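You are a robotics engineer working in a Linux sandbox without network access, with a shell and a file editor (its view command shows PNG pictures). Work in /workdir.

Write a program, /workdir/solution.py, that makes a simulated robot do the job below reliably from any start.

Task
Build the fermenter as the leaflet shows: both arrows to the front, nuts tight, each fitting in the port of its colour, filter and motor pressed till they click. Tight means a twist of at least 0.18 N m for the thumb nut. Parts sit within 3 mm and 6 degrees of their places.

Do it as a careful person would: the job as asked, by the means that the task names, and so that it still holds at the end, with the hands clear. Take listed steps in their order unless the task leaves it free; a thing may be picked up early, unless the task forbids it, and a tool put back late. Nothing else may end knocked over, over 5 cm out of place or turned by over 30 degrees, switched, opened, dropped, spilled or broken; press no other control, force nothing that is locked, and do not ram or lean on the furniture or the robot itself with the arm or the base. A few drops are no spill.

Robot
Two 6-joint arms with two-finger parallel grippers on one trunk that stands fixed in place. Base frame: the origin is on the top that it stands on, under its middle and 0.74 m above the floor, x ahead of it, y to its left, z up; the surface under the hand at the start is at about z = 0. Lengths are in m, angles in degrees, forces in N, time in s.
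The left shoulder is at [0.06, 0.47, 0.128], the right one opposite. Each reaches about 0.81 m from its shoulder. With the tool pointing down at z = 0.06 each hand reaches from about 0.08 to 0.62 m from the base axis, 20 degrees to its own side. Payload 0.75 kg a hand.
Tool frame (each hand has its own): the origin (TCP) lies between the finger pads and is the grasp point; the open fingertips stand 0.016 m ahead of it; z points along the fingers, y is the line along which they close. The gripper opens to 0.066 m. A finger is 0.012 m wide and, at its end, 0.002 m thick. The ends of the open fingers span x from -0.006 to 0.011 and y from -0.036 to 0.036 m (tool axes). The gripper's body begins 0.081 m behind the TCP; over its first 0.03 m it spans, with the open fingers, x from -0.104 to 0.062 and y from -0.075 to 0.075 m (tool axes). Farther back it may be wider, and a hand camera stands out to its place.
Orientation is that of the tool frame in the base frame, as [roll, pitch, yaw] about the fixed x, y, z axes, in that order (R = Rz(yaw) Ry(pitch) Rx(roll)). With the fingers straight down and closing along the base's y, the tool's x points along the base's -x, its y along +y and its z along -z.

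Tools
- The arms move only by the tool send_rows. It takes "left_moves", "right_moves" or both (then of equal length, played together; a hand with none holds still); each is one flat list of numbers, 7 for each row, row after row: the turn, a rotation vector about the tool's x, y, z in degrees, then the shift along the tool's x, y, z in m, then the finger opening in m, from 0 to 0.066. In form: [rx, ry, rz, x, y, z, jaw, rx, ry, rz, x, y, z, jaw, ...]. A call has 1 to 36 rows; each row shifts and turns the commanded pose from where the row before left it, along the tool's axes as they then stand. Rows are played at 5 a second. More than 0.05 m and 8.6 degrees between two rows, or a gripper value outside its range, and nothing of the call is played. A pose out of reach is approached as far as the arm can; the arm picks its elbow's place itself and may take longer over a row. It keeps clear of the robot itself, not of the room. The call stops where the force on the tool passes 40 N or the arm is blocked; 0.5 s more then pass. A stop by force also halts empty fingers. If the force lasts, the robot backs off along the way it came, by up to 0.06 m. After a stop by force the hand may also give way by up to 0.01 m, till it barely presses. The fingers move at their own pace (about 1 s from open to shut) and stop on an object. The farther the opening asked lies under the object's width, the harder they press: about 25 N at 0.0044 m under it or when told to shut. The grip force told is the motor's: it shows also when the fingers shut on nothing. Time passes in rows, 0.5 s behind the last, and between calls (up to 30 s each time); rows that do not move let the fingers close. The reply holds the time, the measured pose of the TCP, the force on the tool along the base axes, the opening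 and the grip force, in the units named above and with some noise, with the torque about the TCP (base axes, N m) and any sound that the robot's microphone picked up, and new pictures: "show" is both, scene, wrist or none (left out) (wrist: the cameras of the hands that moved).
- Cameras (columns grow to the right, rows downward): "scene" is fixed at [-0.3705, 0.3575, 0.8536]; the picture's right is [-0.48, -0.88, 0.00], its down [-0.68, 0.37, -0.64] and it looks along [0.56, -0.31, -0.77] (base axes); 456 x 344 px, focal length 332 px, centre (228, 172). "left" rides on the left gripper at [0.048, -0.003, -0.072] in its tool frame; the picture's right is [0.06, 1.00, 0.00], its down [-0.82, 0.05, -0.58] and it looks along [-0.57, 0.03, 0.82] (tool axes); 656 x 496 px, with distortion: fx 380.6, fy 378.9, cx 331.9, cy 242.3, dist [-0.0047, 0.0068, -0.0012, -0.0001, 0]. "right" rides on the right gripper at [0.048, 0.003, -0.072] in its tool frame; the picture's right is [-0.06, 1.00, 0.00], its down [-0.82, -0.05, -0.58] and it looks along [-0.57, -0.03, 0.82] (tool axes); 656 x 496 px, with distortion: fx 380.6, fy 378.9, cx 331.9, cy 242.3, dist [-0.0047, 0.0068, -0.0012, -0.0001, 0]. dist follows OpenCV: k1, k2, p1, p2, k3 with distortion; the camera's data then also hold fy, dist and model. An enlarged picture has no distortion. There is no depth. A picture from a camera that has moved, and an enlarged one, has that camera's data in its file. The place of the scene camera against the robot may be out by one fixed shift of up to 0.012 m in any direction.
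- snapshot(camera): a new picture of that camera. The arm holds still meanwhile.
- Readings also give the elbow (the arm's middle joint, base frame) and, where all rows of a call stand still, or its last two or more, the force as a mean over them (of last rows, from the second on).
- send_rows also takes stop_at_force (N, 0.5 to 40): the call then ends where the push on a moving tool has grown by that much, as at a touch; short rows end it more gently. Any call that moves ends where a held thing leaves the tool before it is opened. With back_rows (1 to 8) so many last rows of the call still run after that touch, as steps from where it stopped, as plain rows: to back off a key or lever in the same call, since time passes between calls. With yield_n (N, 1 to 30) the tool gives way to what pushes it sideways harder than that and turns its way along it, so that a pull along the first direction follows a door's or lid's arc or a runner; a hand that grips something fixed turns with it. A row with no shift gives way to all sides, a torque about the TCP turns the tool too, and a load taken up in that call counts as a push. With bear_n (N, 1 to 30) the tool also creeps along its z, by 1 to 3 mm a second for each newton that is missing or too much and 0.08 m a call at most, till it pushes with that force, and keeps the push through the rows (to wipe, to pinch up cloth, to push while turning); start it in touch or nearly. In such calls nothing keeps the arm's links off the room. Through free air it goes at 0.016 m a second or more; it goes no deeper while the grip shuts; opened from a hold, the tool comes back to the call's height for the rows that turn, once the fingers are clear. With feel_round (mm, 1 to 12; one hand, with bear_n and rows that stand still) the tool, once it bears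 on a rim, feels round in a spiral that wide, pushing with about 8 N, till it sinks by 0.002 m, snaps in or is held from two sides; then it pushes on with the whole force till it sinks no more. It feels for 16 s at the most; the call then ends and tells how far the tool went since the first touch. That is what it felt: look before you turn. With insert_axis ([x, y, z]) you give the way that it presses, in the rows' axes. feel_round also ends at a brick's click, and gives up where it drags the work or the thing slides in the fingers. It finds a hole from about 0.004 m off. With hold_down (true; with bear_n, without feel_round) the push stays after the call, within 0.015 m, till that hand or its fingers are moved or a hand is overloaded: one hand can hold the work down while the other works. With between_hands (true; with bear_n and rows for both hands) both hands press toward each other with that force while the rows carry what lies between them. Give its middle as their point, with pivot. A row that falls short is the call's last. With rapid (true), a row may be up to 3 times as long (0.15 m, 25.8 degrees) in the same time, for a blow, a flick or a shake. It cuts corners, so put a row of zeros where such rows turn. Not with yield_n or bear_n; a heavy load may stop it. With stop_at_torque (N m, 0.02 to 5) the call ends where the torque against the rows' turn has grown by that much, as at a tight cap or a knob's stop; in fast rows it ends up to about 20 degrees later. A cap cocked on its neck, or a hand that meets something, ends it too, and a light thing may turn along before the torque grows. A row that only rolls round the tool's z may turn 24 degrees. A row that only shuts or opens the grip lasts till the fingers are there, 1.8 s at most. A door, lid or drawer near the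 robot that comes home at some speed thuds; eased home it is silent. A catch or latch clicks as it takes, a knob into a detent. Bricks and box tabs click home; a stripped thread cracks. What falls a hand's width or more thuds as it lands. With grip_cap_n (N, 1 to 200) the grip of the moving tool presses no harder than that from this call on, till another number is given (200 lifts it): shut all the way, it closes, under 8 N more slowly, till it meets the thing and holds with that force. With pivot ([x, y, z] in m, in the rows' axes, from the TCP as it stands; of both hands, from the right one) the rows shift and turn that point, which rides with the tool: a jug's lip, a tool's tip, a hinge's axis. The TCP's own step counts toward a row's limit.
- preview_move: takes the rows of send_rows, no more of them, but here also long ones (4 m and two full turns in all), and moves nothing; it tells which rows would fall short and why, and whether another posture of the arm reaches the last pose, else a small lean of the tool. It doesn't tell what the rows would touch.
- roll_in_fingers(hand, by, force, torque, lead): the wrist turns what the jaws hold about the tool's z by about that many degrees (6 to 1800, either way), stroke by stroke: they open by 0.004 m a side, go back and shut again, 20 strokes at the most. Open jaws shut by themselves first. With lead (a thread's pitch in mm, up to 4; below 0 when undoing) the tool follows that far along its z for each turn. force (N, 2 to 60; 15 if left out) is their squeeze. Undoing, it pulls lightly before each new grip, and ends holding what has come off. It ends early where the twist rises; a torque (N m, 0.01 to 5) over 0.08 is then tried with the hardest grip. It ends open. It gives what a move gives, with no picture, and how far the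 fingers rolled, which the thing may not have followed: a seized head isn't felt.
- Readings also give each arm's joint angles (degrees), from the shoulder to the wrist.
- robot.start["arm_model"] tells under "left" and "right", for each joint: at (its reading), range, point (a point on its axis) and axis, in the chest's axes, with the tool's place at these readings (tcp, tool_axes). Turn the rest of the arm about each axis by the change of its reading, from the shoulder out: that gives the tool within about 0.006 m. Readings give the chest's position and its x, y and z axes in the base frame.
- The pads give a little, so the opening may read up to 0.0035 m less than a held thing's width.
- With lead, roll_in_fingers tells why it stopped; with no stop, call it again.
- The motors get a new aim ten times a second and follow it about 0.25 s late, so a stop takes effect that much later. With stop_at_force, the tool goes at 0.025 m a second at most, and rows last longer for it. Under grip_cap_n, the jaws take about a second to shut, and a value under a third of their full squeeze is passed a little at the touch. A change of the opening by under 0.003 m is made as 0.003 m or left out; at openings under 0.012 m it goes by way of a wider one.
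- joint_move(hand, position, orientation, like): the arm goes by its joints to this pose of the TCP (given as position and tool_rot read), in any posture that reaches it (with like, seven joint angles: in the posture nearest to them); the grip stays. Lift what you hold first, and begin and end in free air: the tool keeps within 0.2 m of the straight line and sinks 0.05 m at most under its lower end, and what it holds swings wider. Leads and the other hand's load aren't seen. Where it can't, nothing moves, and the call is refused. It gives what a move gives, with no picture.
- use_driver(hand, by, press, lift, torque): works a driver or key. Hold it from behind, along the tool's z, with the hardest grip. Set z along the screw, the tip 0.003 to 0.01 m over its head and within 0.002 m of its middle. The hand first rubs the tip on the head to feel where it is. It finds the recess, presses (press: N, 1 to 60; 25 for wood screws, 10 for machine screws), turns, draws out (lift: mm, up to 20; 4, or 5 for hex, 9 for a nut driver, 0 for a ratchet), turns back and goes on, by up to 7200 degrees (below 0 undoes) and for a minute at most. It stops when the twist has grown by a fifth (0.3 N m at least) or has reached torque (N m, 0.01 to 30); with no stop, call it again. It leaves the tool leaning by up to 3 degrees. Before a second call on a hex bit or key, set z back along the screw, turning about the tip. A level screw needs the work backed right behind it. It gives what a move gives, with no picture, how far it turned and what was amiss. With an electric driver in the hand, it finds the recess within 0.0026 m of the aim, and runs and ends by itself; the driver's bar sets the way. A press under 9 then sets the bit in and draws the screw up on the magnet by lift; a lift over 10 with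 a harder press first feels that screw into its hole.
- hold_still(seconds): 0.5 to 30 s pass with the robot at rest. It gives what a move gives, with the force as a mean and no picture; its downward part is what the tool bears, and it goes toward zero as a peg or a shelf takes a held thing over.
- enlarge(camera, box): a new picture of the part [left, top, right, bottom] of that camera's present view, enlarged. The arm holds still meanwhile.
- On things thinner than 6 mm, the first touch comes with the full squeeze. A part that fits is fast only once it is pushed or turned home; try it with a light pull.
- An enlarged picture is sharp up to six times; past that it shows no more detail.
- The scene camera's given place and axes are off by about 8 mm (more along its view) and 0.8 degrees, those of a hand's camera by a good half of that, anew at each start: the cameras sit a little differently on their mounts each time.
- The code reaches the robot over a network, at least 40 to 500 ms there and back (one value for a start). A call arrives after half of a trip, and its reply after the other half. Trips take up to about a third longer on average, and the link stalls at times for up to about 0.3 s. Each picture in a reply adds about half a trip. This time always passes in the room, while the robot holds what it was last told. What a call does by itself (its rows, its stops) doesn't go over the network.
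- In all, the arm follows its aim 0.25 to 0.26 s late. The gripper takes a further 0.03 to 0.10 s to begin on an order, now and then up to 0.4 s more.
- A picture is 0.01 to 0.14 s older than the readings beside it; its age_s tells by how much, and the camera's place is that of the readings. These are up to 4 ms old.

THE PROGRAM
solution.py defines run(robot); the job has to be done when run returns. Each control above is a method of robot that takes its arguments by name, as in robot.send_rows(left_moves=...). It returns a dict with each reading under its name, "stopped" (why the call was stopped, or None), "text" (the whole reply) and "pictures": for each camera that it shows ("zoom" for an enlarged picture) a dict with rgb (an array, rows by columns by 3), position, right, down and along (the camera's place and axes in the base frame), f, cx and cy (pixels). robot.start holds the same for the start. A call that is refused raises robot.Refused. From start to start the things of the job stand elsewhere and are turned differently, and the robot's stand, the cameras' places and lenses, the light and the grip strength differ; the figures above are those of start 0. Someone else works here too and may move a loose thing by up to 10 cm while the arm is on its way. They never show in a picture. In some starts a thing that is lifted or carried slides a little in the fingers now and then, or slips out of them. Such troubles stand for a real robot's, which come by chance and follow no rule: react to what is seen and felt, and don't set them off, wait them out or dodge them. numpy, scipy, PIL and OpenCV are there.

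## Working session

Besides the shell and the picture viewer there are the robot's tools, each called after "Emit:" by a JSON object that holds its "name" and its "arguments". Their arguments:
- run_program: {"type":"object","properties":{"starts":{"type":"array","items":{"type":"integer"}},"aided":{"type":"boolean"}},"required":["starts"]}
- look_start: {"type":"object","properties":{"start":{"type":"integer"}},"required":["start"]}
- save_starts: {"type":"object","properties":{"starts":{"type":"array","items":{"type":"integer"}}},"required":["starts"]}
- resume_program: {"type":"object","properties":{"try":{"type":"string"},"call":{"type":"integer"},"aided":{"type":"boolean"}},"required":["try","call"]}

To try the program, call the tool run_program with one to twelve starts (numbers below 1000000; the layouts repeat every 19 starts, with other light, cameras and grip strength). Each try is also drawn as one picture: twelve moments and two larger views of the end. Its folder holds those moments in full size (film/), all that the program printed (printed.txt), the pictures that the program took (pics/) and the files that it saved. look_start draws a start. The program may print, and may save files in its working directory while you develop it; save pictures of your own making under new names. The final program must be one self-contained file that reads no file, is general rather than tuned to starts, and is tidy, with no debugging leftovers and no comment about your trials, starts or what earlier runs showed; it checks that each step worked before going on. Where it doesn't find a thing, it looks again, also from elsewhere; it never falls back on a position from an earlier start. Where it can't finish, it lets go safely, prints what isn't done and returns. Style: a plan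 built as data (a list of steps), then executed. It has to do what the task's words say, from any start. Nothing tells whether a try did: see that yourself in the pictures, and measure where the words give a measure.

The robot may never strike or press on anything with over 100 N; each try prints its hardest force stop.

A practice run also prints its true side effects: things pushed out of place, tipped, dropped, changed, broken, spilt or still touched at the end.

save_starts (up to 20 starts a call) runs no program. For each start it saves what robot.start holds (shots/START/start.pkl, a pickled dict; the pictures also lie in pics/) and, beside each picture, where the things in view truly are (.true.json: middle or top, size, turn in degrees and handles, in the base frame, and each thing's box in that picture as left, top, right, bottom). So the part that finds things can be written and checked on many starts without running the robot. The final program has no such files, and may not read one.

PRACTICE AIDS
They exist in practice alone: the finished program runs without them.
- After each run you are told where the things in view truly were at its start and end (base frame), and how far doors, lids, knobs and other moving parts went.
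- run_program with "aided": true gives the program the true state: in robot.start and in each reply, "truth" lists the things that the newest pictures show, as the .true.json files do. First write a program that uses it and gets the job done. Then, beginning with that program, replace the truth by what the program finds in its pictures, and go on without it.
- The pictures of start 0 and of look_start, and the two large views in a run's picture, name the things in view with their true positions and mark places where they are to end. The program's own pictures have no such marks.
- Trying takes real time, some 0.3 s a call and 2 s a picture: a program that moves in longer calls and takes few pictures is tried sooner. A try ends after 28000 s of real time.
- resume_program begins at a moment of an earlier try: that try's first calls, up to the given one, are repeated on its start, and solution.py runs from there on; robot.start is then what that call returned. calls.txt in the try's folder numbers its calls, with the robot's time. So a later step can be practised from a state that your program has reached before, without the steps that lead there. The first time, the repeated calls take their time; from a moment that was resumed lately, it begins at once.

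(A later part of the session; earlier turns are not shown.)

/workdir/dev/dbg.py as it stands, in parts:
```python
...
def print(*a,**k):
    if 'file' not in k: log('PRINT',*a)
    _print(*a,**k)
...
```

View /workdir/out/m.png

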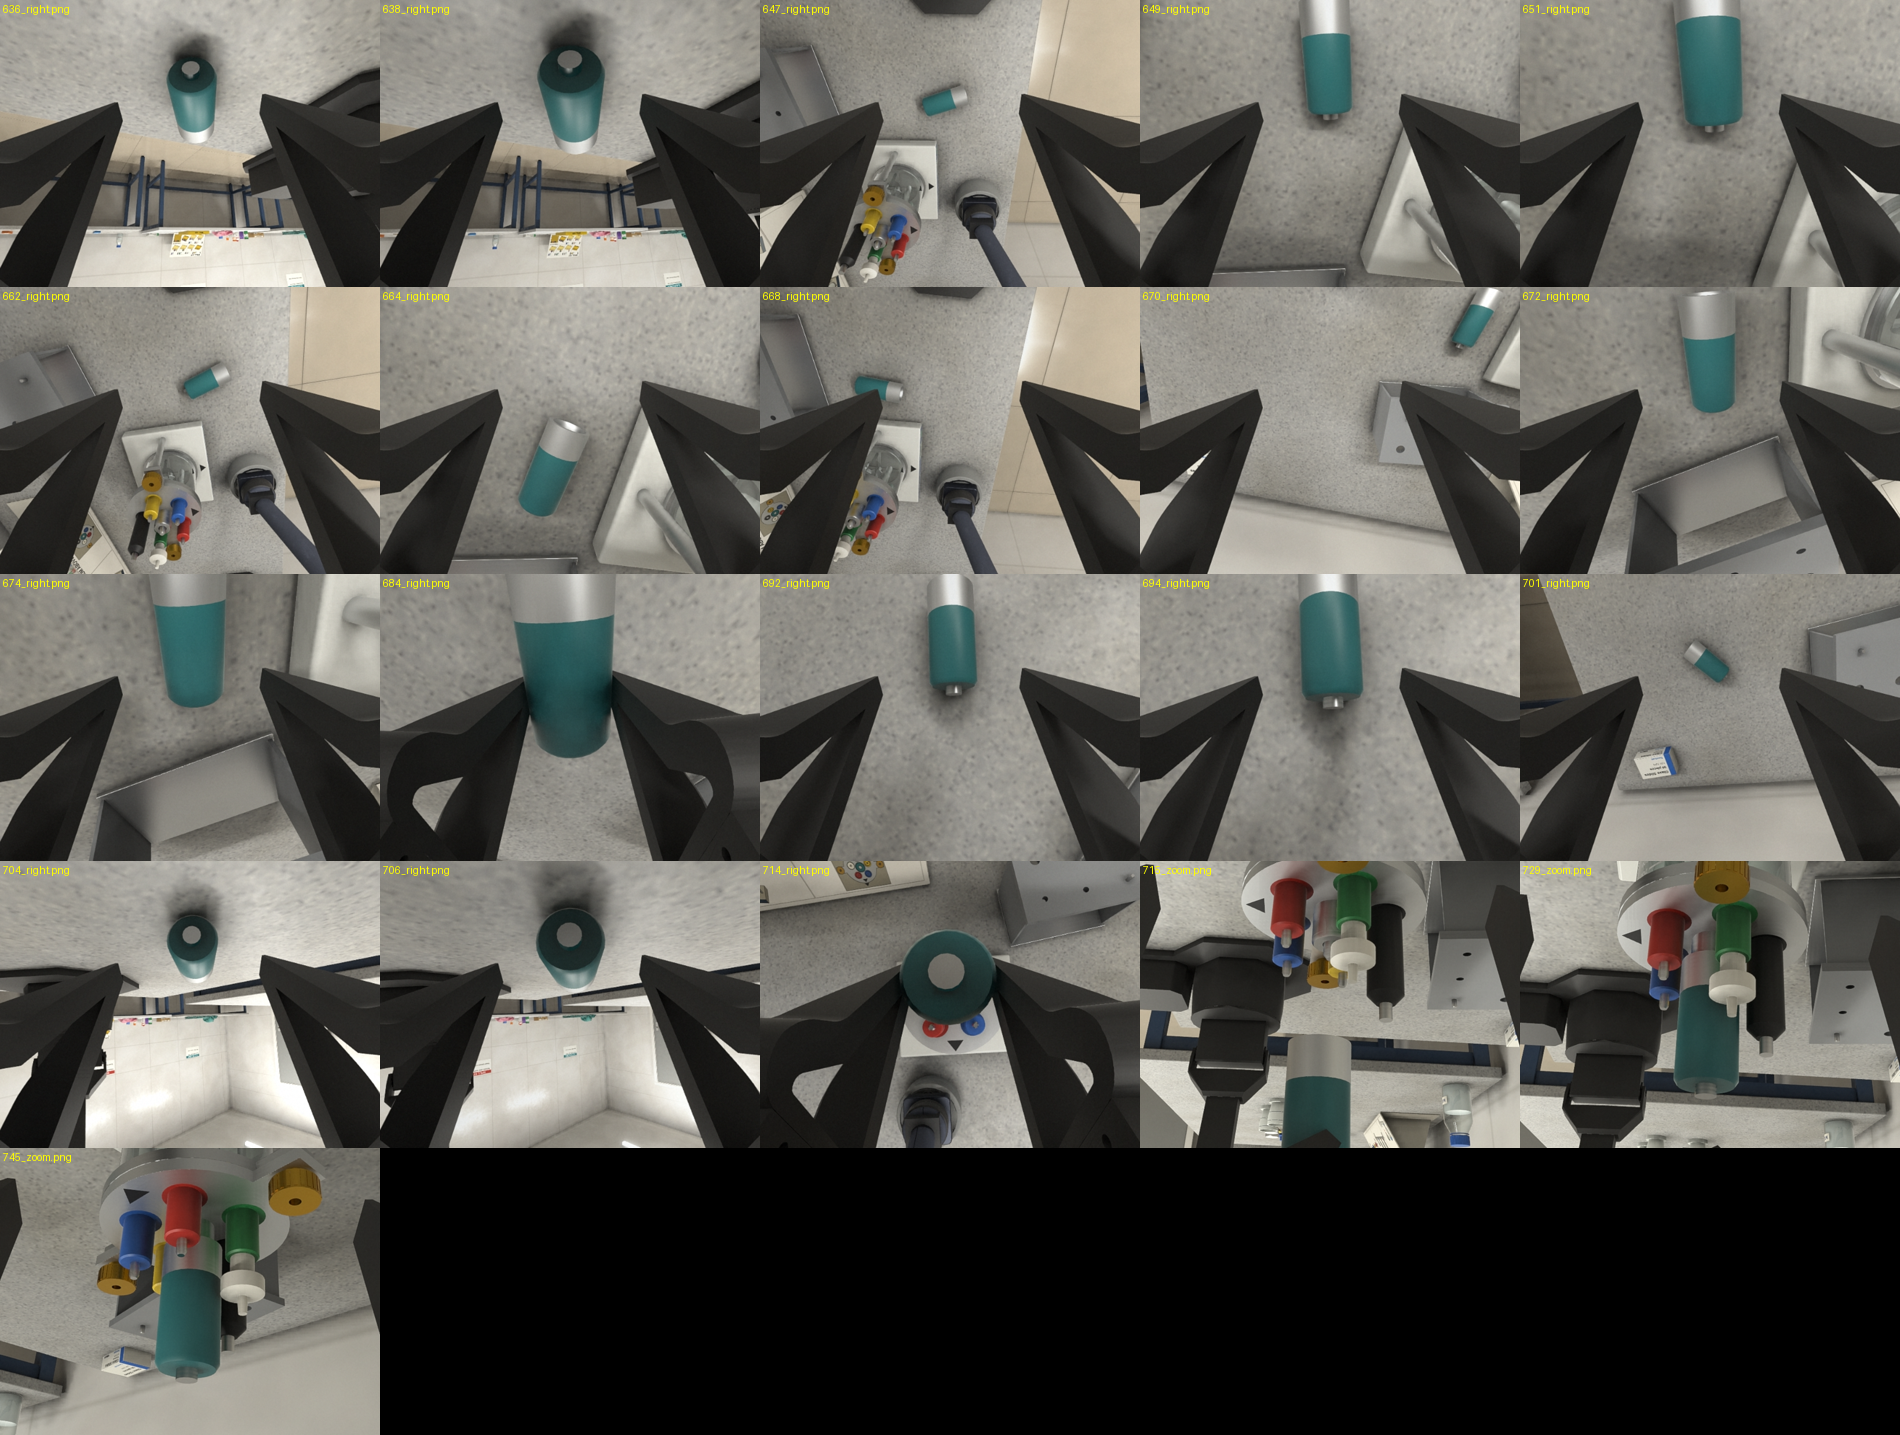

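View /workdir/out/m2.png

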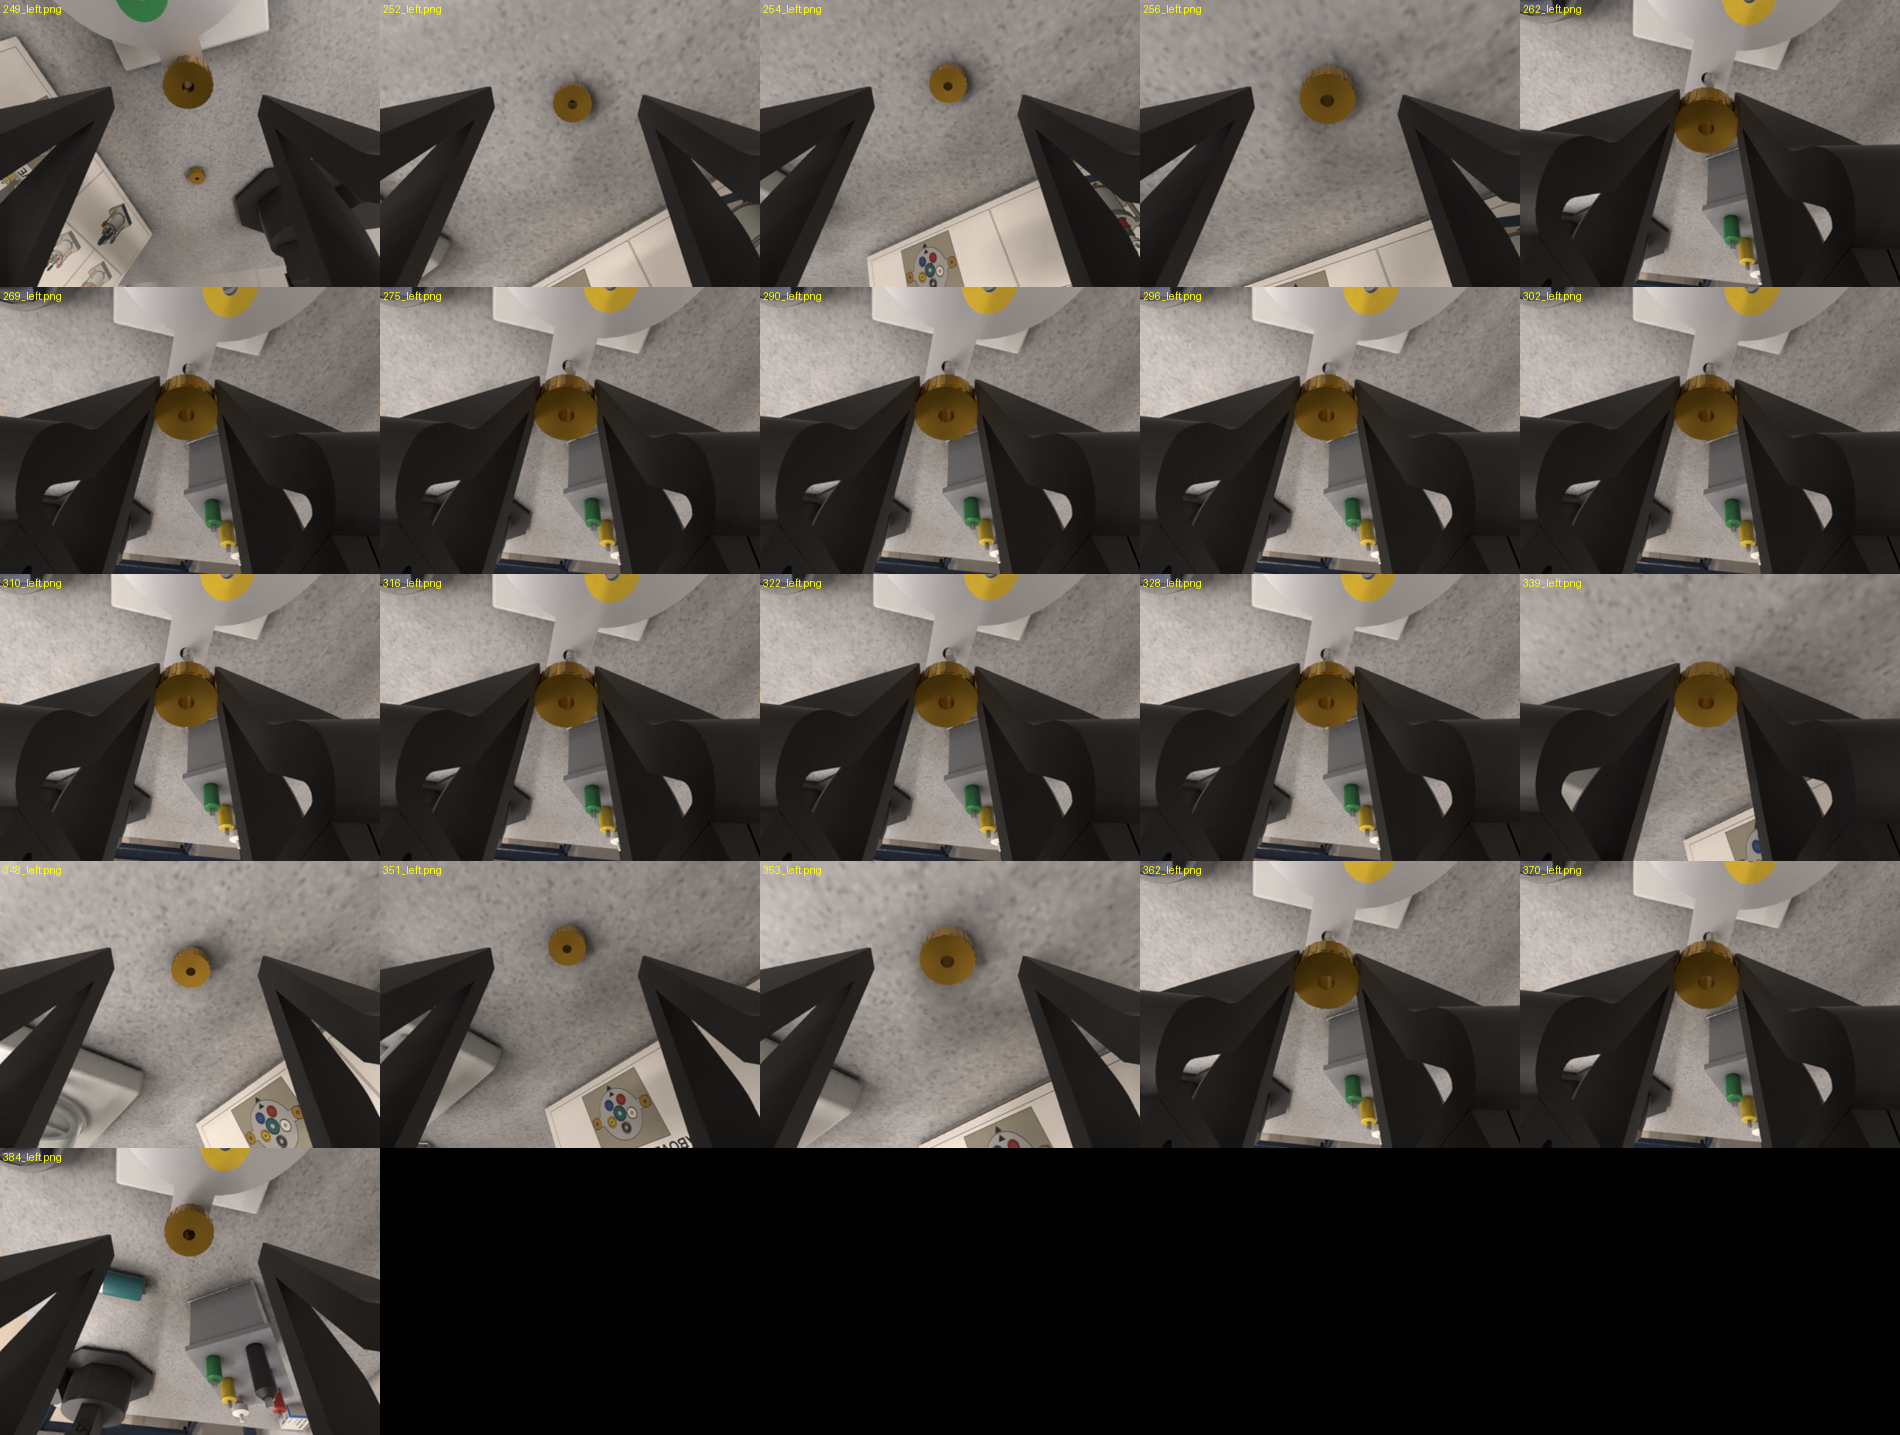

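```bash
cd /workdir && cat > /tmp/l.py <<'EOF'
import glob,re
for f in sorted(glob.glob('/workdir/runs/0[34]*/log.txt')):
    step=None; out={}
    for l in open(f):
        m=re.search(r'STEP (\w+) (.*?) t=',l)
        if m: step=m[1]+' '+m[2]
        if 'lowered' in l and 'nut' in step and step.startswith('place'): out.setdefault(step,[]).append('T' if 'True' in l else 'f')
    if out: print(f.split('/')[-2],[''.join(v) for v in out.values()],end=' | ')
EOF
python /tmp/l.py; echo; for s in 181 187 188; do awk '/STEP place (first|second) nut/{p=1} /STEP tighten/{p=0} p' runs/049_start$s/log.txt | cut -c1-215; done | head -120
```

```text
033_start31 ['T', 'T'] | 033_start43 ['T', 'ffT'] | 034_start38 ['T', 'T'] | 034_start45 ['T', 'T'] | 034_start58 ['T'] | 034_start59 ['T', 'T'] | 034_start60 ['T'] | 034_start61 ['ffT', 'T'] | 034_start63 ['T', 'T'] | 034_start65 ['T', 'ffT'] | 034_start66 ['ffT', 'T'] | 034_start67 ['fT', 'fT'] | 034_start68 ['fT', 'fT'] | 035_start37 ['T', 'T'] | 035_start58 ['T', 'T'] | 035_start60 ['fT', 'T'] | 035_start61 ['T', 'fT'] | 035_start62 ['T', 'ffT'] | 035_start69 ['fT', 'T'] | 035_start70 ['T', 'T'] | 035_start71 ['fffffT', 'ffT'] | 035_start72 ['fT', 'T'] | 035_start73 ['T', 'fT'] | 035_start87 ['T', 'fffT'] | 037_start37 ['T', 'T'] | 037_start58 ['T'] | 037_start60 ['T', 'T'] | 037_start61 ['T', 'T'] | 037_start62 ['T'] | 037_start72 ['fT', 'T'] | 039_start76 ['T', 'T'] | 039_start77 ['fT', 'T'] | 039_start78 ['T', 'fT'] | 039_start79 ['T', 'T'] | 039_start80 ['T', 'T'] | 039_start81 ['fT', 'T'] | 039_start82 ['T', 'T'] | 039_start83 ['T', 'T'] | 039_start84 ['T', 'T'] | 039_start85 ['T', 'ffT'] | 039_start86 ['T', 'T'] | 039_start88 ['fT', 'T'] | 042_start100 ['T', 'T'] | 042_start107 ['T', 'T'] | 042_start112 ['T', 'fT'] | 042_start115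 ['T', 'T'] | 042_start119 ['T', 'T'] | 042_start121 ['T', 'T'] | 042_start130 ['T', 'T'] | 042_start131 ['T', 'T'] | 042_start132 ['T', 'T'] | 042_start133 ['T', 'fT'] | 042_start138 ['T', 'T'] | 042_start141 ['fT', 'fT'] | 045_start0 ['TT'] | 045_start11 ['T', 'TTT'] | 045_start14 ['T', 'TfffT'] | 045_start3 ['T', 'TT'] | 045_start5 ['T', 'TfffffT'] | 045_start7 ['TT'] | 046_start15 ['TTT'] | 046_start18 ['TTT'] | 046_start2 ['TTTT', 'TTTT'] | 046_start8 ['TTTfT', 'TT'] | 047_start15 ['TTT', 'TTT'] | 047_start18 ['TTT', 'TTT'] | 047_start2 ['TTTT', 'TTTT'] | 047_start8 ['TTTT', 'TTTffffT'] | 049_start181 ['fT', 'fffT'] | 049_start187 ['T', 'fT'] | 049_start188 ['T', 'T'] | 
94 STEP place first nut t=226 real=496
97   locate first nut  97:68/77 p[277.3 409.1   0.8] ax[0. 0.] yaw0.1 mark None ERR[ 4.3 -0.9  0.4] true[0.273, 0.41, 0.009] y63 t0
97  way first nut p[170.9 126.4 146.1] ax[ 0. -0.] yaw-90.4 p left tilt 0 1.2s
99   fit l first nut 63/78 p[277.1 409.2   1.3] ax[-0. -0.] yaw0.1 d [-0.1  0.1  0.5] ERR[ 4.1 -0.8  0.9] true[0.273, 0.41, 0.009] y63 t0
101   fit l first nut 66/77 p[276.9 409.    1.5] ax[ 0.  -0.1] yaw0.1 d [-0.2 -0.2  0.2] ERR[ 3.9 -1.   1.1] true[0.273, 0.41, 0.009] y63 t0
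103   closed 0.0256 32.6
106   fit l plate 141/145 p[169.6  47.2 138.2] ax[-0. -0.] yaw-90.9 d [-0.7 -1.2  0.1] ERR[ 1.6 -1.8  0.2] true[0.168, 0.049, 0.155] y-91 t0
106   hand l first nut 48/57 [-0.   0.3 -0.  -0.2 -0.2  1.2] ax [-0.1 -0.1] ERR[ 1.9 -1.4  0.2] true[0.169, 0.128, 0.188] y13 t1 before ERR[ 2.1 -1.1  1.4] tr
107     fol tip[-0.3 -0.6 25.5] ax[-0.1  0.1] yaw0.3 F[-0.2, 0.4, 3.9] w0.0256
108     fol tip[ 0.6 -0.2 18.2] ax[-0.1  0.1] yaw0.1 F[0.5, -0.4, 3.0] w0.0256
109     fol tip[ 0.2  0.2 17.2] ax[-0.  0.] yaw0.1 F[2.8, -8.8, 1.3] w0.0256
110     fol tip[ 2.1  0.  10.1] ax[-0.8 -0.2] yaw0.1 F[0.9, -4.3, 14.0] w0.024
111     fol tip[ 1.6  0.1 10.3] ax[-1.8 -0.5] yaw0.0 F[2.3, -9.3, 5.8] w0.024
111  lowered False
113   fit l plate 140/144 p[169.9  47.3 138.4] ax[-0. -0.] yaw-90.9 d [0.3 0.1 0.2] ERR[ 1.9 -1.7  0.4] true[0.168, 0.049, 0.155] y-91 t0
113   hand l first nut 55/56 [ 0.1 16.9 -0.6 -2.7  0.2 -1.1] ax [  5.7 -15.6] ERR[ 1.9 -1.4  0.5] true[0.169, 0.126, 0.189] y-4 t17 before ERR[ 1.4 -0.4 -0.9] tr
114     fol tip[-0.7  0.4 25.7] ax[0.1 0.1] yaw-0.2 F[2.4, -9.0, 2.1] w0.024
115     fol tip[ 0.4  1.  18.5] ax[-0.2 -0.1] yaw-0.1 F[0.9, 0.1, 1.5] w0.024
116     fol tip[-0.3 -0.7 18. ] ax[ 0.2 -0.1] yaw0.1 F[2.1, -8.5, 1.0] w0.024
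117     fol tip[ 1.  -0.4 18.2] ax[-0.2 -0.3] yaw0.0 F[-0.7, 0.7, 0.3] w0.024
118     fol tip[-0.1  0.  18. ] ax[-0.1 -0.3] yaw-0.1 F[2.0, -9.5, -0.1] w0.024
119     fol tip[-0.9 -0.6  5.9] ax[-0.  -0.2] yaw-0.1 F[-0.9, -1.1, 4.6] w0.024
120     pre tip[-0.9 -0.6  5.9] ax[-0.  -0.2] yaw-0.1 F[1.2, -6.3, 7.2] w0.024
120  lowered True
125   fit l plate 293/311 p[169.8  47.4 138.5] ax[-0.1 -0.1] yaw-90.9 d [-0.1  0.1  0.1] ERR[ 1.7 -1.6  0.5] true[0.168, 0.049, 0.155] y-91 t0
125   fit l first nut 66/77 p[169.9 127.  152.8] ax[-0.  -0.2] yaw-90.8 d [-1.1  1.6  0.3] ERR[ 1.9 -1.   0.4] true[0.168, 0.128, 0.161] y-6 t0
201 STEP place second nut t=409 real=938
203   locate second nut  203:70/77 p[218.9 344.    0.4] ax[-0.  0.] yaw0.0 mark None ERR[ 2.9 -1.   0. ] true[0.216, 0.345, 0.009] y149 t0
203  way second nut p[168.8 -30.5 146.4] ax[-0. -0.] yaw-90.9 p left tilt 0 1.3s
205   fit l second nut 65/78 p[218.9 344.    0.7] ax[ 0. -0.] yaw0.0 d [-0.   0.   0.3] ERR[ 2.9 -1.   0.3] true[0.216, 0.345, 0.009] y149 t0
207   fit l second nut 67/78 p[218.7 343.9   0.9] ax[ 0. -0.] yaw0.0 d [-0.2 -0.1  0.2] ERR[ 2.7 -1.1  0.5] true[0.216, 0.345, 0.009] y149 t0
210   closed 0.0243 33.2
213   fit l plate 48/51 p[169.8  47.3 138.5] ax[ 0. -0.] yaw-91.0 d [-0.3 -0.2  0. ] ERR[ 1.8 -1.7  0.5] true[0.168, 0.049, 0.155] y-91 t0
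213   hand l second nut 51/57 [-0.1  0.9 -0.  -1.7  0.1  0.1] ax [ 0.1 -0.4] ERR[ 1.2 -1.1  1. ] true[0.17, -0.032, 0.189] y117 t0 before ERR[0.8 0.5 1.1] true[
214     fol tip[ 0.2  0.9 16.9] ax[1.1 0.3] yaw0.2 F[4.8, -19.4, 5.3] w0.0243
215     fol tip[-0.1 -0.6 18.9] ax[ 0.  -0.1] yaw-0.1 F[4.0, -19.4, 4.6] w0.0243
216     fol tip[ 1.8  0.3 18.6] ax[-0.5 -0.2] yaw-0.2 F[0.2, -3.4, 0.8] w0.0243
217     fol tip[-1.4 -0.1 18.4] ax[-0.2 -0.2] yaw-0.0 F[4.0, -19.4, 3.7] w0.0243
218     fol tip[-0.8  0.1 19.5] ax[-0.3 -0.2] yaw-0.1 F[-2.9, 11.8, -4.2] w0.0243
219     fol tip[ 1.5  0.7 20.4] ax[-0.7 -0.3] yaw-0.1 F[-3.1, 15.4, -5.7] w0.0243
220     fol tip[-0.5  0.2 16.3] ax[-0.2 -0.2] yaw-0.1 F[3.6, -20.2, 3.3] w0.0243
221     fol tip[-0.3  0.1 16.2] ax[-0.3 -0.2] yaw-0.1 F[-1.4, 2.0, -0.7] w0.0243
222     fol tip[-0.5  0.1 12.5] ax[-0.8 -0.2] yaw-0.1 F[3.4, -14.6, 8.6] w0.0243
223     fol tip[-0.6  0.1 12.4] ax[-1.1 -0.2] yaw-0.2 F[2.4, -10.8, 11.4] w0.0243
223  lowered False
225   fit l plate 56/60 p[169.7  47.4 138.4] ax[ 0. -0.] yaw-91.0 d [-0.4 -0.1 -0. ] ERR[ 1.7 -1.6  0.4] true[0.168, 0.049, 0.155] y-91 t0
225   hand l second nut 51/57 [-0.1  0.2  0.   0.3 -0.1 -0.2] ax [-0.1 -0.2] ERR[ 1.  -1.4  0.7] true[0.168, -0.029, 0.188] y117 t1 before ERR[ 1.1 -1.6  0.5] tr
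226     fol tip[ 0.1 -0.1 24.7] ax[-0.1  0.1] yaw-0.0 F[3.7, -20.2, 3.1] w0.0243
227     fol tip[-0.4 -0.3 17.7] ax[0.2 0.2] yaw0.0 F[3.7, -20.3, 3.9] w0.0243
228     fol tip[ 0.4 -0.2 13.3] ax[-0.7 -0. ] yaw0.0 F[2.5, -14.0, 8.6] w0.0243
229     fol tip[ 0.4 -0.2 13.4] ax[-1.9 -0.3] yaw0.1 F[3.1, -14.2, 7.4] w0.0243
229  lowered False
231   fit l plate 50/55 p[169.7  47.2 138.3] ax[ 0. -0.] yaw-91.0 d [-0.4 -0.3 -0.2] ERR[ 1.7 -1.8  0.3] true[0.168, 0.049, 0.155] y-91 t0
231   hand l second nut 51/57 [-0.1  0.3 -0.  -0.2  0.1  0.3] ax [-0.2  0.4] ERR[ 1.6 -1.1  0.3] true[0.167, -0.03, 0.189] y117 t1 before ERR[ 1.5 -0.9  0.7] tr
232     fol tip[ 0.1 -0.3 25.6] ax[0.4 0.1] yaw-0.1 F[-0.3, -1.7, 3.9] w0.0243
233     fol tip[-0.7 -0.3 15.8] ax[0.8 0.1] yaw-0.1 F[4.0, -20.0, 4.3] w0.0243
234     fol tip[ 0.5  0.  19.6] ax[ 0.3 -0. ] yaw-0.1 F[-3.6, 15.2, -6.3] w0.0243
235     fol tip[ 0.2 -0.3 13. ] ax[-0.3 -0.1] yaw-0.1 F[2.4, -14.1, 8.0] w0.0243
236     fol tip[ 0.3 -0.2 13. ] ax[-1.  -0.3] yaw-0.1 F[2.8, -14.4, 8.9] w0.0243
236  lowered False
238   fit l plate 52/58 p[169.7  47.3 138.3] ax[ 0. -0.] yaw-91.0 d [-0.3 -0.2 -0.2] ERR[ 1.7 -1.7  0.3] true[0.168, 0.049, 0.155] y-91 t0
238   hand l second nut 52/57 [-0.1  0.2  0.   0.   0.1 -0. ] ax [ 0.1 -0.1] ERR[ 1.5 -0.8  0.7] true[0.167, -0.03, 0.187] y117 t1 before ERR[ 1.4 -0.9  0.7] tr
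239     fol tip[-0.2 -0.1 24.8] ax[0.4 0.1] yaw-0.0 F[4.3, -20.6, 4.2] w0.0243
240     fol tip[ 0.5 -0.2 18.3] ax[0.3 0. ] yaw0.0 F[4.5, -20.6, 4.2] w0.0243
241     fol tip[-1.1 -0.3  6.3] ax[0.2 0. ] yaw0.0 F[3.2, -18.5, 5.6] w0.0243
242     pre tip[-1.  -0.3  6.4] ax[-0.3 -0.1] yaw-0.0 F[2.6, -13.7, 12.6] w0.0243
242  lowered True
247   fit l plate 49/53 p[170.   47.2 138.2] ax[ 0. -0.] yaw-91.0 d [-0.1 -0.3 -0.2] ERR[ 2.  -1.8  0.2] true[0.168, 0.049, 0.155] y-91 t0
247   fit l second nut 65/77 p[169.4 -29.3 152.3] ax[ 0.2 -0.4] yaw-90.9 d [ 0.6  1.2 -0.1] ERR[ 1.4 -1.4 -0.1] true[0.168, -0.028, 0.161] y118 t0
94 STEP place first nut t=246 real=505
97   locate first nut  97:67/77 p[308.4 286.2   1.1] ax[-0.  0.] yaw0.1 mark None ERR[-0.6 -2.8  0.7] true[0.309, 0.289, 0.009] y-165 t0
97  way first nut p[165.6  26.2 146. ] ax[-0.  0.] yaw-90.6 p left tilt -10 1.3s
99   fit l first nut 74/77 p[308.2 286.5   1.8] ax[-0. -0.] yaw0.1 d [-0.2  0.3  0.7] ERR[-0.8 -2.5  1.4] true[0.309, 0.289, 0.009] y-165 t0
101   fit l first nut 70/78 p[307.9 286.7   2. ] ax[ 0. -0.] yaw0.1 d [-0.3  0.2  0.1] ERR[-1.1 -2.3  1.6] true[0.309, 0.289, 0.009] y-165 t0
104   closed 0.026 32.9
107   fit l plate 141/150 p[165.2 -52.  138.5] ax[-0.  -0.1] yaw-90.2 d [ 0.4 -0.2  0.4] ERR[-3.8 -2.   0.5] true[0.169, -0.05, 0.155] y-90 t0
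107   hand l first nut 55/59 [ 0.1 -0.1 -0.  -0.1  0.1  0.7] ax [-0.2  0.4] ERR[-3.2 -2.1  0.9] true[0.169, 0.028, 0.188] y145 t0 before ERR[-3.3 -1.8  1.6] tr
108     fol tip[-0.4 -0.9 25.1] ax[ 0.3 -0. ] yaw-0.0 F[0.3, -1.2, 3.7] w0.026
109     fol tip[-0.3 -0.7 17.7] ax[ 0.3 -0. ] yaw-0.0 F[-0.3, -1.2, 4.6] w0.026
110     fol tip[ 0.1 -0.3 17.4] ax[0.1 0.2] yaw-0.6 F[-1.8, 5.7, -1.9] w0.026
111     fol tip[-0.3 -0.4  6. ] ax[0.3 0.1] yaw-0.4 F[-0.8, 2.0, 5.3] w0.026
112     pre tip[-0.3 -0.4  6. ] ax[0.3 0.1] yaw-0.4 F[0.7, -5.0, 12.4] w0.026
112  lowered True
117   fit l plate 347/368 p[165.3 -52.3 138.5] ax[-0.1 -0.1] yaw-90.2 d [ 0.1 -0.3  0. ] ERR[-3.7 -2.3  0.5] true[0.169, -0.05, 0.155] y-90 t0
117   fit l first nut 70/79 p[165.   26.6 153.2] ax[ 0.1 -0.4] yaw-90.2 d [-0.6  0.9  0.7] ERR[-3.  -1.4  0.8] true[0.168, 0.028, 0.161] y146 t0
189 STEP place second nut t=436 real=938
191   locate second nut  191:72/77 p[221.4 242.7   0.7] ax[ 0. -0.] yaw0.0 mark None ERR[-0.6 -2.3  0.3] true[0.222, 0.245, 0.009] y103 t0
191  way second nut p[ 165.3 -130.4  146.4] ax[-0. -0.] yaw-90.2 p left tilt 30 1.3s
193   fit l second nut 71/78 p[221.4 242.2   1.6] ax[-0. -0.] yaw0.1 d [ 0.  -0.5  0.8] ERR[-0.6 -2.8  1.2] true[0.222, 0.245, 0.009] y103 t0
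195   fit l second nut 70/81 p[221.4 242.3   2.3] ax[-0. -0.] yaw0.1 d [0.  0.2 0.8] ERR[-0.6 -2.7  1.9] true[0.222, 0.245, 0.009] y103 t0
203   closed 0.0242 33.1
207   fit l plate 102/117 p[164.8 -51.9 138. ] ax[-0.1  0.1] yaw-90.3 d [-0.8  0.5 -0.4] ERR[-4.3 -1.9  0. ] true[0.169, -0.05, 0.155] y-90 t0
207   hand l second nut 53/59 [ 0.   0.1  0.  -1.   0.9  0.3] ax [-0.   0.3] ERR[-5.  -1.4  0.7] true[0.17, -0.129, 0.19] y-73 t0 before ERR[-3.8 -1.4  1.4] tr
208     fol tip[ 0.1  0.2 21.9] ax[ 0.4 -0. ] yaw0.0 F[2.0, -18.2, 3.5] w0.0242
209     fol tip[ 0.4 -0.  18.1] ax[ 0.4 -0. ] yaw-0.1 F[2.3, -19.6, 2.5] w0.0242
210     fol tip[ 0.8  0.3 13.3] ax[-0.6 -0.3] yaw-0.1 F[1.5, -18.1, 7.2] w0.0242
211     fol tip[ 0.8  0.3 13.3] ax[-1.5 -0.3] yaw-0.4 F[1.5, -18.5, 7.4] w0.0242
211  lowered False
213   fit l plate 90/105 p[164.8 -52.2 138. ] ax[-0.1  0. ] yaw-90.3 d [ 0.  -0.3 -0.1] ERR[-4.2 -2.1 -0. ] true[0.169, -0.05, 0.155] y-90 t0
213   hand l second nut 50/59 [0.  0.3 0.  0.3 0.2 0.3] ax [0.2 0.4] ERR[-5.  -2.5  1.1] true[0.168, -0.129, 0.185] y-73 t1 before ERR[-5.2 -2.   1.2] tr
214     fol tip[-0.6  0.8 22.3] ax[ 0.3 -0.2] yaw0.2 F[2.2, -23.4, 2.9] w0.0242
215     fol tip[-0.9  1.4 17.4] ax[ 0.4 -0.3] yaw0.4 F[1.2, -5.3, 3.6] w0.0242
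216     fol tip[ 0.2  1.4 20.8] ax[ 0.3 -0.3] yaw0.5 F[-1.2, 18.6, -5.8] w0.0242
217     fol tip[-0.3 -1.9 15.4] ax[ 0.5 -0.2] yaw0.3 F[0.8, -18.7, 1.3] w0.0242
218     fol tip[ 0.8  0.6 19.9] ax[ 0.2 -0.2] yaw0.2 F[-1.6, 18.3, -5.7] w0.0242
219     fol tip[-0.5 -0.8 17.7] ax[ 0.3 -0. ] yaw0.5 F[1.6, -22.2, 3.0] w0.0242
220     fol tip[ 0.1 -0.6 19.2] ax[ 0. -0.] yaw0.2 F[-1.2, 16.0, -4.3] w0.0242
221     fol tip[-0.  -0.5 20.3] ax[ 0.1 -0.1] yaw0.3 F[-1.7, 18.0, -5.9] w0.0242
222     fol tip[-0.6  2.1 16.8] ax[ 0.3 -0. ] yaw0.3 F[-0.8, -2.8, 3.4] w0.0242
223     fol tip[ 0.2 -0.5 16.2] ax[ 0.4 -0.2] yaw0.3 F[-0.6, 17.3, -4.8] w0.0242
224     fol tip[ 0.  -0.3 10. ] ax[-0.1 -0.3] yaw0.2 F[-0.6, -8.6, 1.1] w0.0242
225     fol tip[ 0.1 -0.7  6.8] ax[-0.1 -0.2] yaw0.2 F[-0.2, -13.7, 5.8] w0.0242
226     pre tip[ 0.1 -0.6  6.8] ax[ 0.1 -0.2] yaw0.1 F[0.2, 10.1, 1.0] w0.0242
226  lowered True
231   fit l plate 241/277 p[164.9 -52.3 138.6] ax[-0.3  0.4] yaw-90.2 d [ 0.1 -0.1  0.7] ERR[-4.2 -2.2  0.6] true[0.169, -0.05, 0.155] y-90 t0
231   fit l second nut 82/84 p[ 163.4 -130.   153.5] ax[-0.  0.] yaw-90.2 d [-1.2  0.3  0.9] ERR[-4.6 -2.   1.1] true[0.168, -0.128, 0.161] y-73 t0
94 STEP place first nut t=231 real=484
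97   locate first nut  97:33/114 NO
99   locate first nut  NO
101   locate first nut  101:23/105 NO
```

```bash
cd /workdir && cat > /tmp/m.py <<'EOF'
import glob,re,os
for d in sorted(glob.glob('/workdir/runs/04[348]_*')):
    fs=sorted((int(os.path.basename(f).split('_')[0]),os.path.basename(f).split('_')[1][0]) for f in glob.glob(d+'/pics/*.png'))
    z=[i for i,f in enumerate(fs) if f[1]=='z']
    gaps=[(fs[b][0]-fs[a][0],a,b) for a,b in zip(z,z[1:])]
    g,a,b=max(gaps)
    print(d[-12:],b-a-1-3,[y[0]-x[0] for x,y in zip(fs[a:b-3],fs[a+1:b-2])])
EOF
python /tmp/m.py
```

```text
043_start150 14 [4, 4, 3, 2, 6, 10, 2, 94, 2, 2, 7, 9, 5, 117, 2]
043_start151 12 [4, 2, 11, 10, 2, 121, 3, 2, 7, 14, 5, 97, 3]
043_start152 12 [4, 2, 8, 10, 2, 87, 3, 2, 8, 12, 5, 104, 3]
043_start153 15 [4, 2, 7, 12, 2, 89, 2, 2, 4, 3, 2, 7, 15, 5, 163, 2]
043_start154 12 [4, 2, 15, 10, 2, 90, 3, 2, 8, 11, 5, 136, 2]
043_start155 13 [4, 2, 6, 7, 10, 2, 82, 3, 2, 6, 15, 5, 122, 2]
043_start156 12 [4, 2, 13, 10, 2, 78, 2, 2, 8, 11, 3, 105, 2]
043_start157 15 [4, 2, 16, 8, 9, 11, 2, 80, 2, 2, 6, 11, 18, 3, 222, 3]
043_start158 15 [4, 2, 8, 11, 2, 83, 2, 2, 8, 6, 7, 6, 11, 4, 140, 3]
043_start159 25 [4, 2, 10, 2, 2, 12, 3, 2, 7, 23, 2, 2, 3, 2, 2, 10, 12, 2, 77, 2, 2, 8, 13, 5, 104, 2]
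043_start160 13 [4, 2, 10, 13, 2, 81, 2, 2, 5, 15, 15, 3, 137, 3]
043_start161 15 [4, 2, 5, 2, 2, 10, 18, 2, 96, 2, 2, 8, 10, 4, 175, 3]
044_start162 12 [4, 2, 7, 11, 2, 82, 3, 2, 7, 10, 3, 120, 3]
044_start163 13 [4, 2, 8, 7, 10, 2, 80, 3, 2, 6, 14, 5, 130, 3]
044_start164 16 [4, 4, 3, 2, 9, 15, 9, 2, 91, 2, 3, 11, 11, 16, 4, 123, 4]
044_start165 12 [4, 2, 8, 11, 3, 84, 5, 2, 13, 11, 2, 131, 2]
044_start166 15 [4, 2, 5, 2, 2, 7, 11, 2, 80, 3, 2, 7, 11, 5, 138, 3]
044_start167 16 [4, 2, 8, 12, 2, 92, 2, 2, 7, 2, 6, 2, 5, 17, 3, 123, 2]
044_start168 12 [4, 2, 7, 9, 2, 81, 2, 2, 10, 17, 4, 81, 2]
044_start169 12 [4, 2, 9, 16, 2, 104, 2, 2, 14, 14, 4, 139, 4]
044_start170 14 [4, 2, 10, 11, 2, 82, 3, 2, 11, 10, 12, 9, 5, 90, 4]
044_start171 12 [4, 2, 12, 13, 2, 80, 3, 2, 8, 15, 5, 99, 3]
044_start172 15 [4, 2, 8, 9, 8, 12, 2, 85, 2, 2, 7, 6, 15, 5, 88, 4]
044_start173 12 [4, 2, 9, 10, 2, 88, 2, 2, 7, 10, 5, 121, 2]
048_start180 33 [4, 2, 2, 11, 2, 3, 2, 7, 9, 3, 2, 10, 10, 3, 2, 8, 16, 2, 116, 2, 5, 2, 10, 7, 14, 9, 10, 8, 7, 7, 11, 2, 131, 3]
048_start181 31 [4, 2, 3, 6, 7, 7, 10, 2, 85, 3, 2, 2, 6, 7, 6, 15, 6, 6, 8, 6, 6, 6, 11, 9, 3, 2, 9, 8, 14, 3, 123, 2]
048_start182 14 [4, 2, 2, 8, 17, 2, 87, 2, 2, 2, 12, 15, 5, 102, 2]
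048_start183 15 [3, 3, 2, 6, 8, 12, 2, 101, 3, 2, 2, 12, 9, 5, 75, 3]
048_start184 19 [4, 3, 2, 6, 11, 2, 87, 2, 5, 2, 8, 7, 14, 9, 7, 7, 12, 2, 82, 2]
048_start185 16 [4, 2, 2, 17, 13, 2, 82, 2, 3, 2, 9, 10, 11, 12, 4, 82, 2]
048_start186 20 [4, 2, 2, 6, 15, 9, 14, 2, 78, 2, 2, 2, 5, 2, 2, 2, 6, 14, 4, 145, 3]
048_start187 16 [4, 2, 2, 7, 7, 16, 2, 81, 3, 2, 2, 7, 9, 15, 4, 128, 2]
048_start188 15 [4, 2, 2, 6, 9, 10, 2, 100, 2, 2, 2, 8, 13, 5, 120, 3]
048_start189 14 [4, 2, 2, 8, 13, 2, 79, 2, 3, 2, 7, 12, 5, 173, 2]
048_start190 18 [3, 3, 2, 4, 3, 2, 2, 7, 14, 2, 98, 2, 3, 2, 8, 13, 5, 79, 2]
048_start191 18 [4, 2, 3, 8, 18, 2, 74, 3, 2, 2, 8, 10, 6, 9, 9, 18, 4, 111, 3]
```

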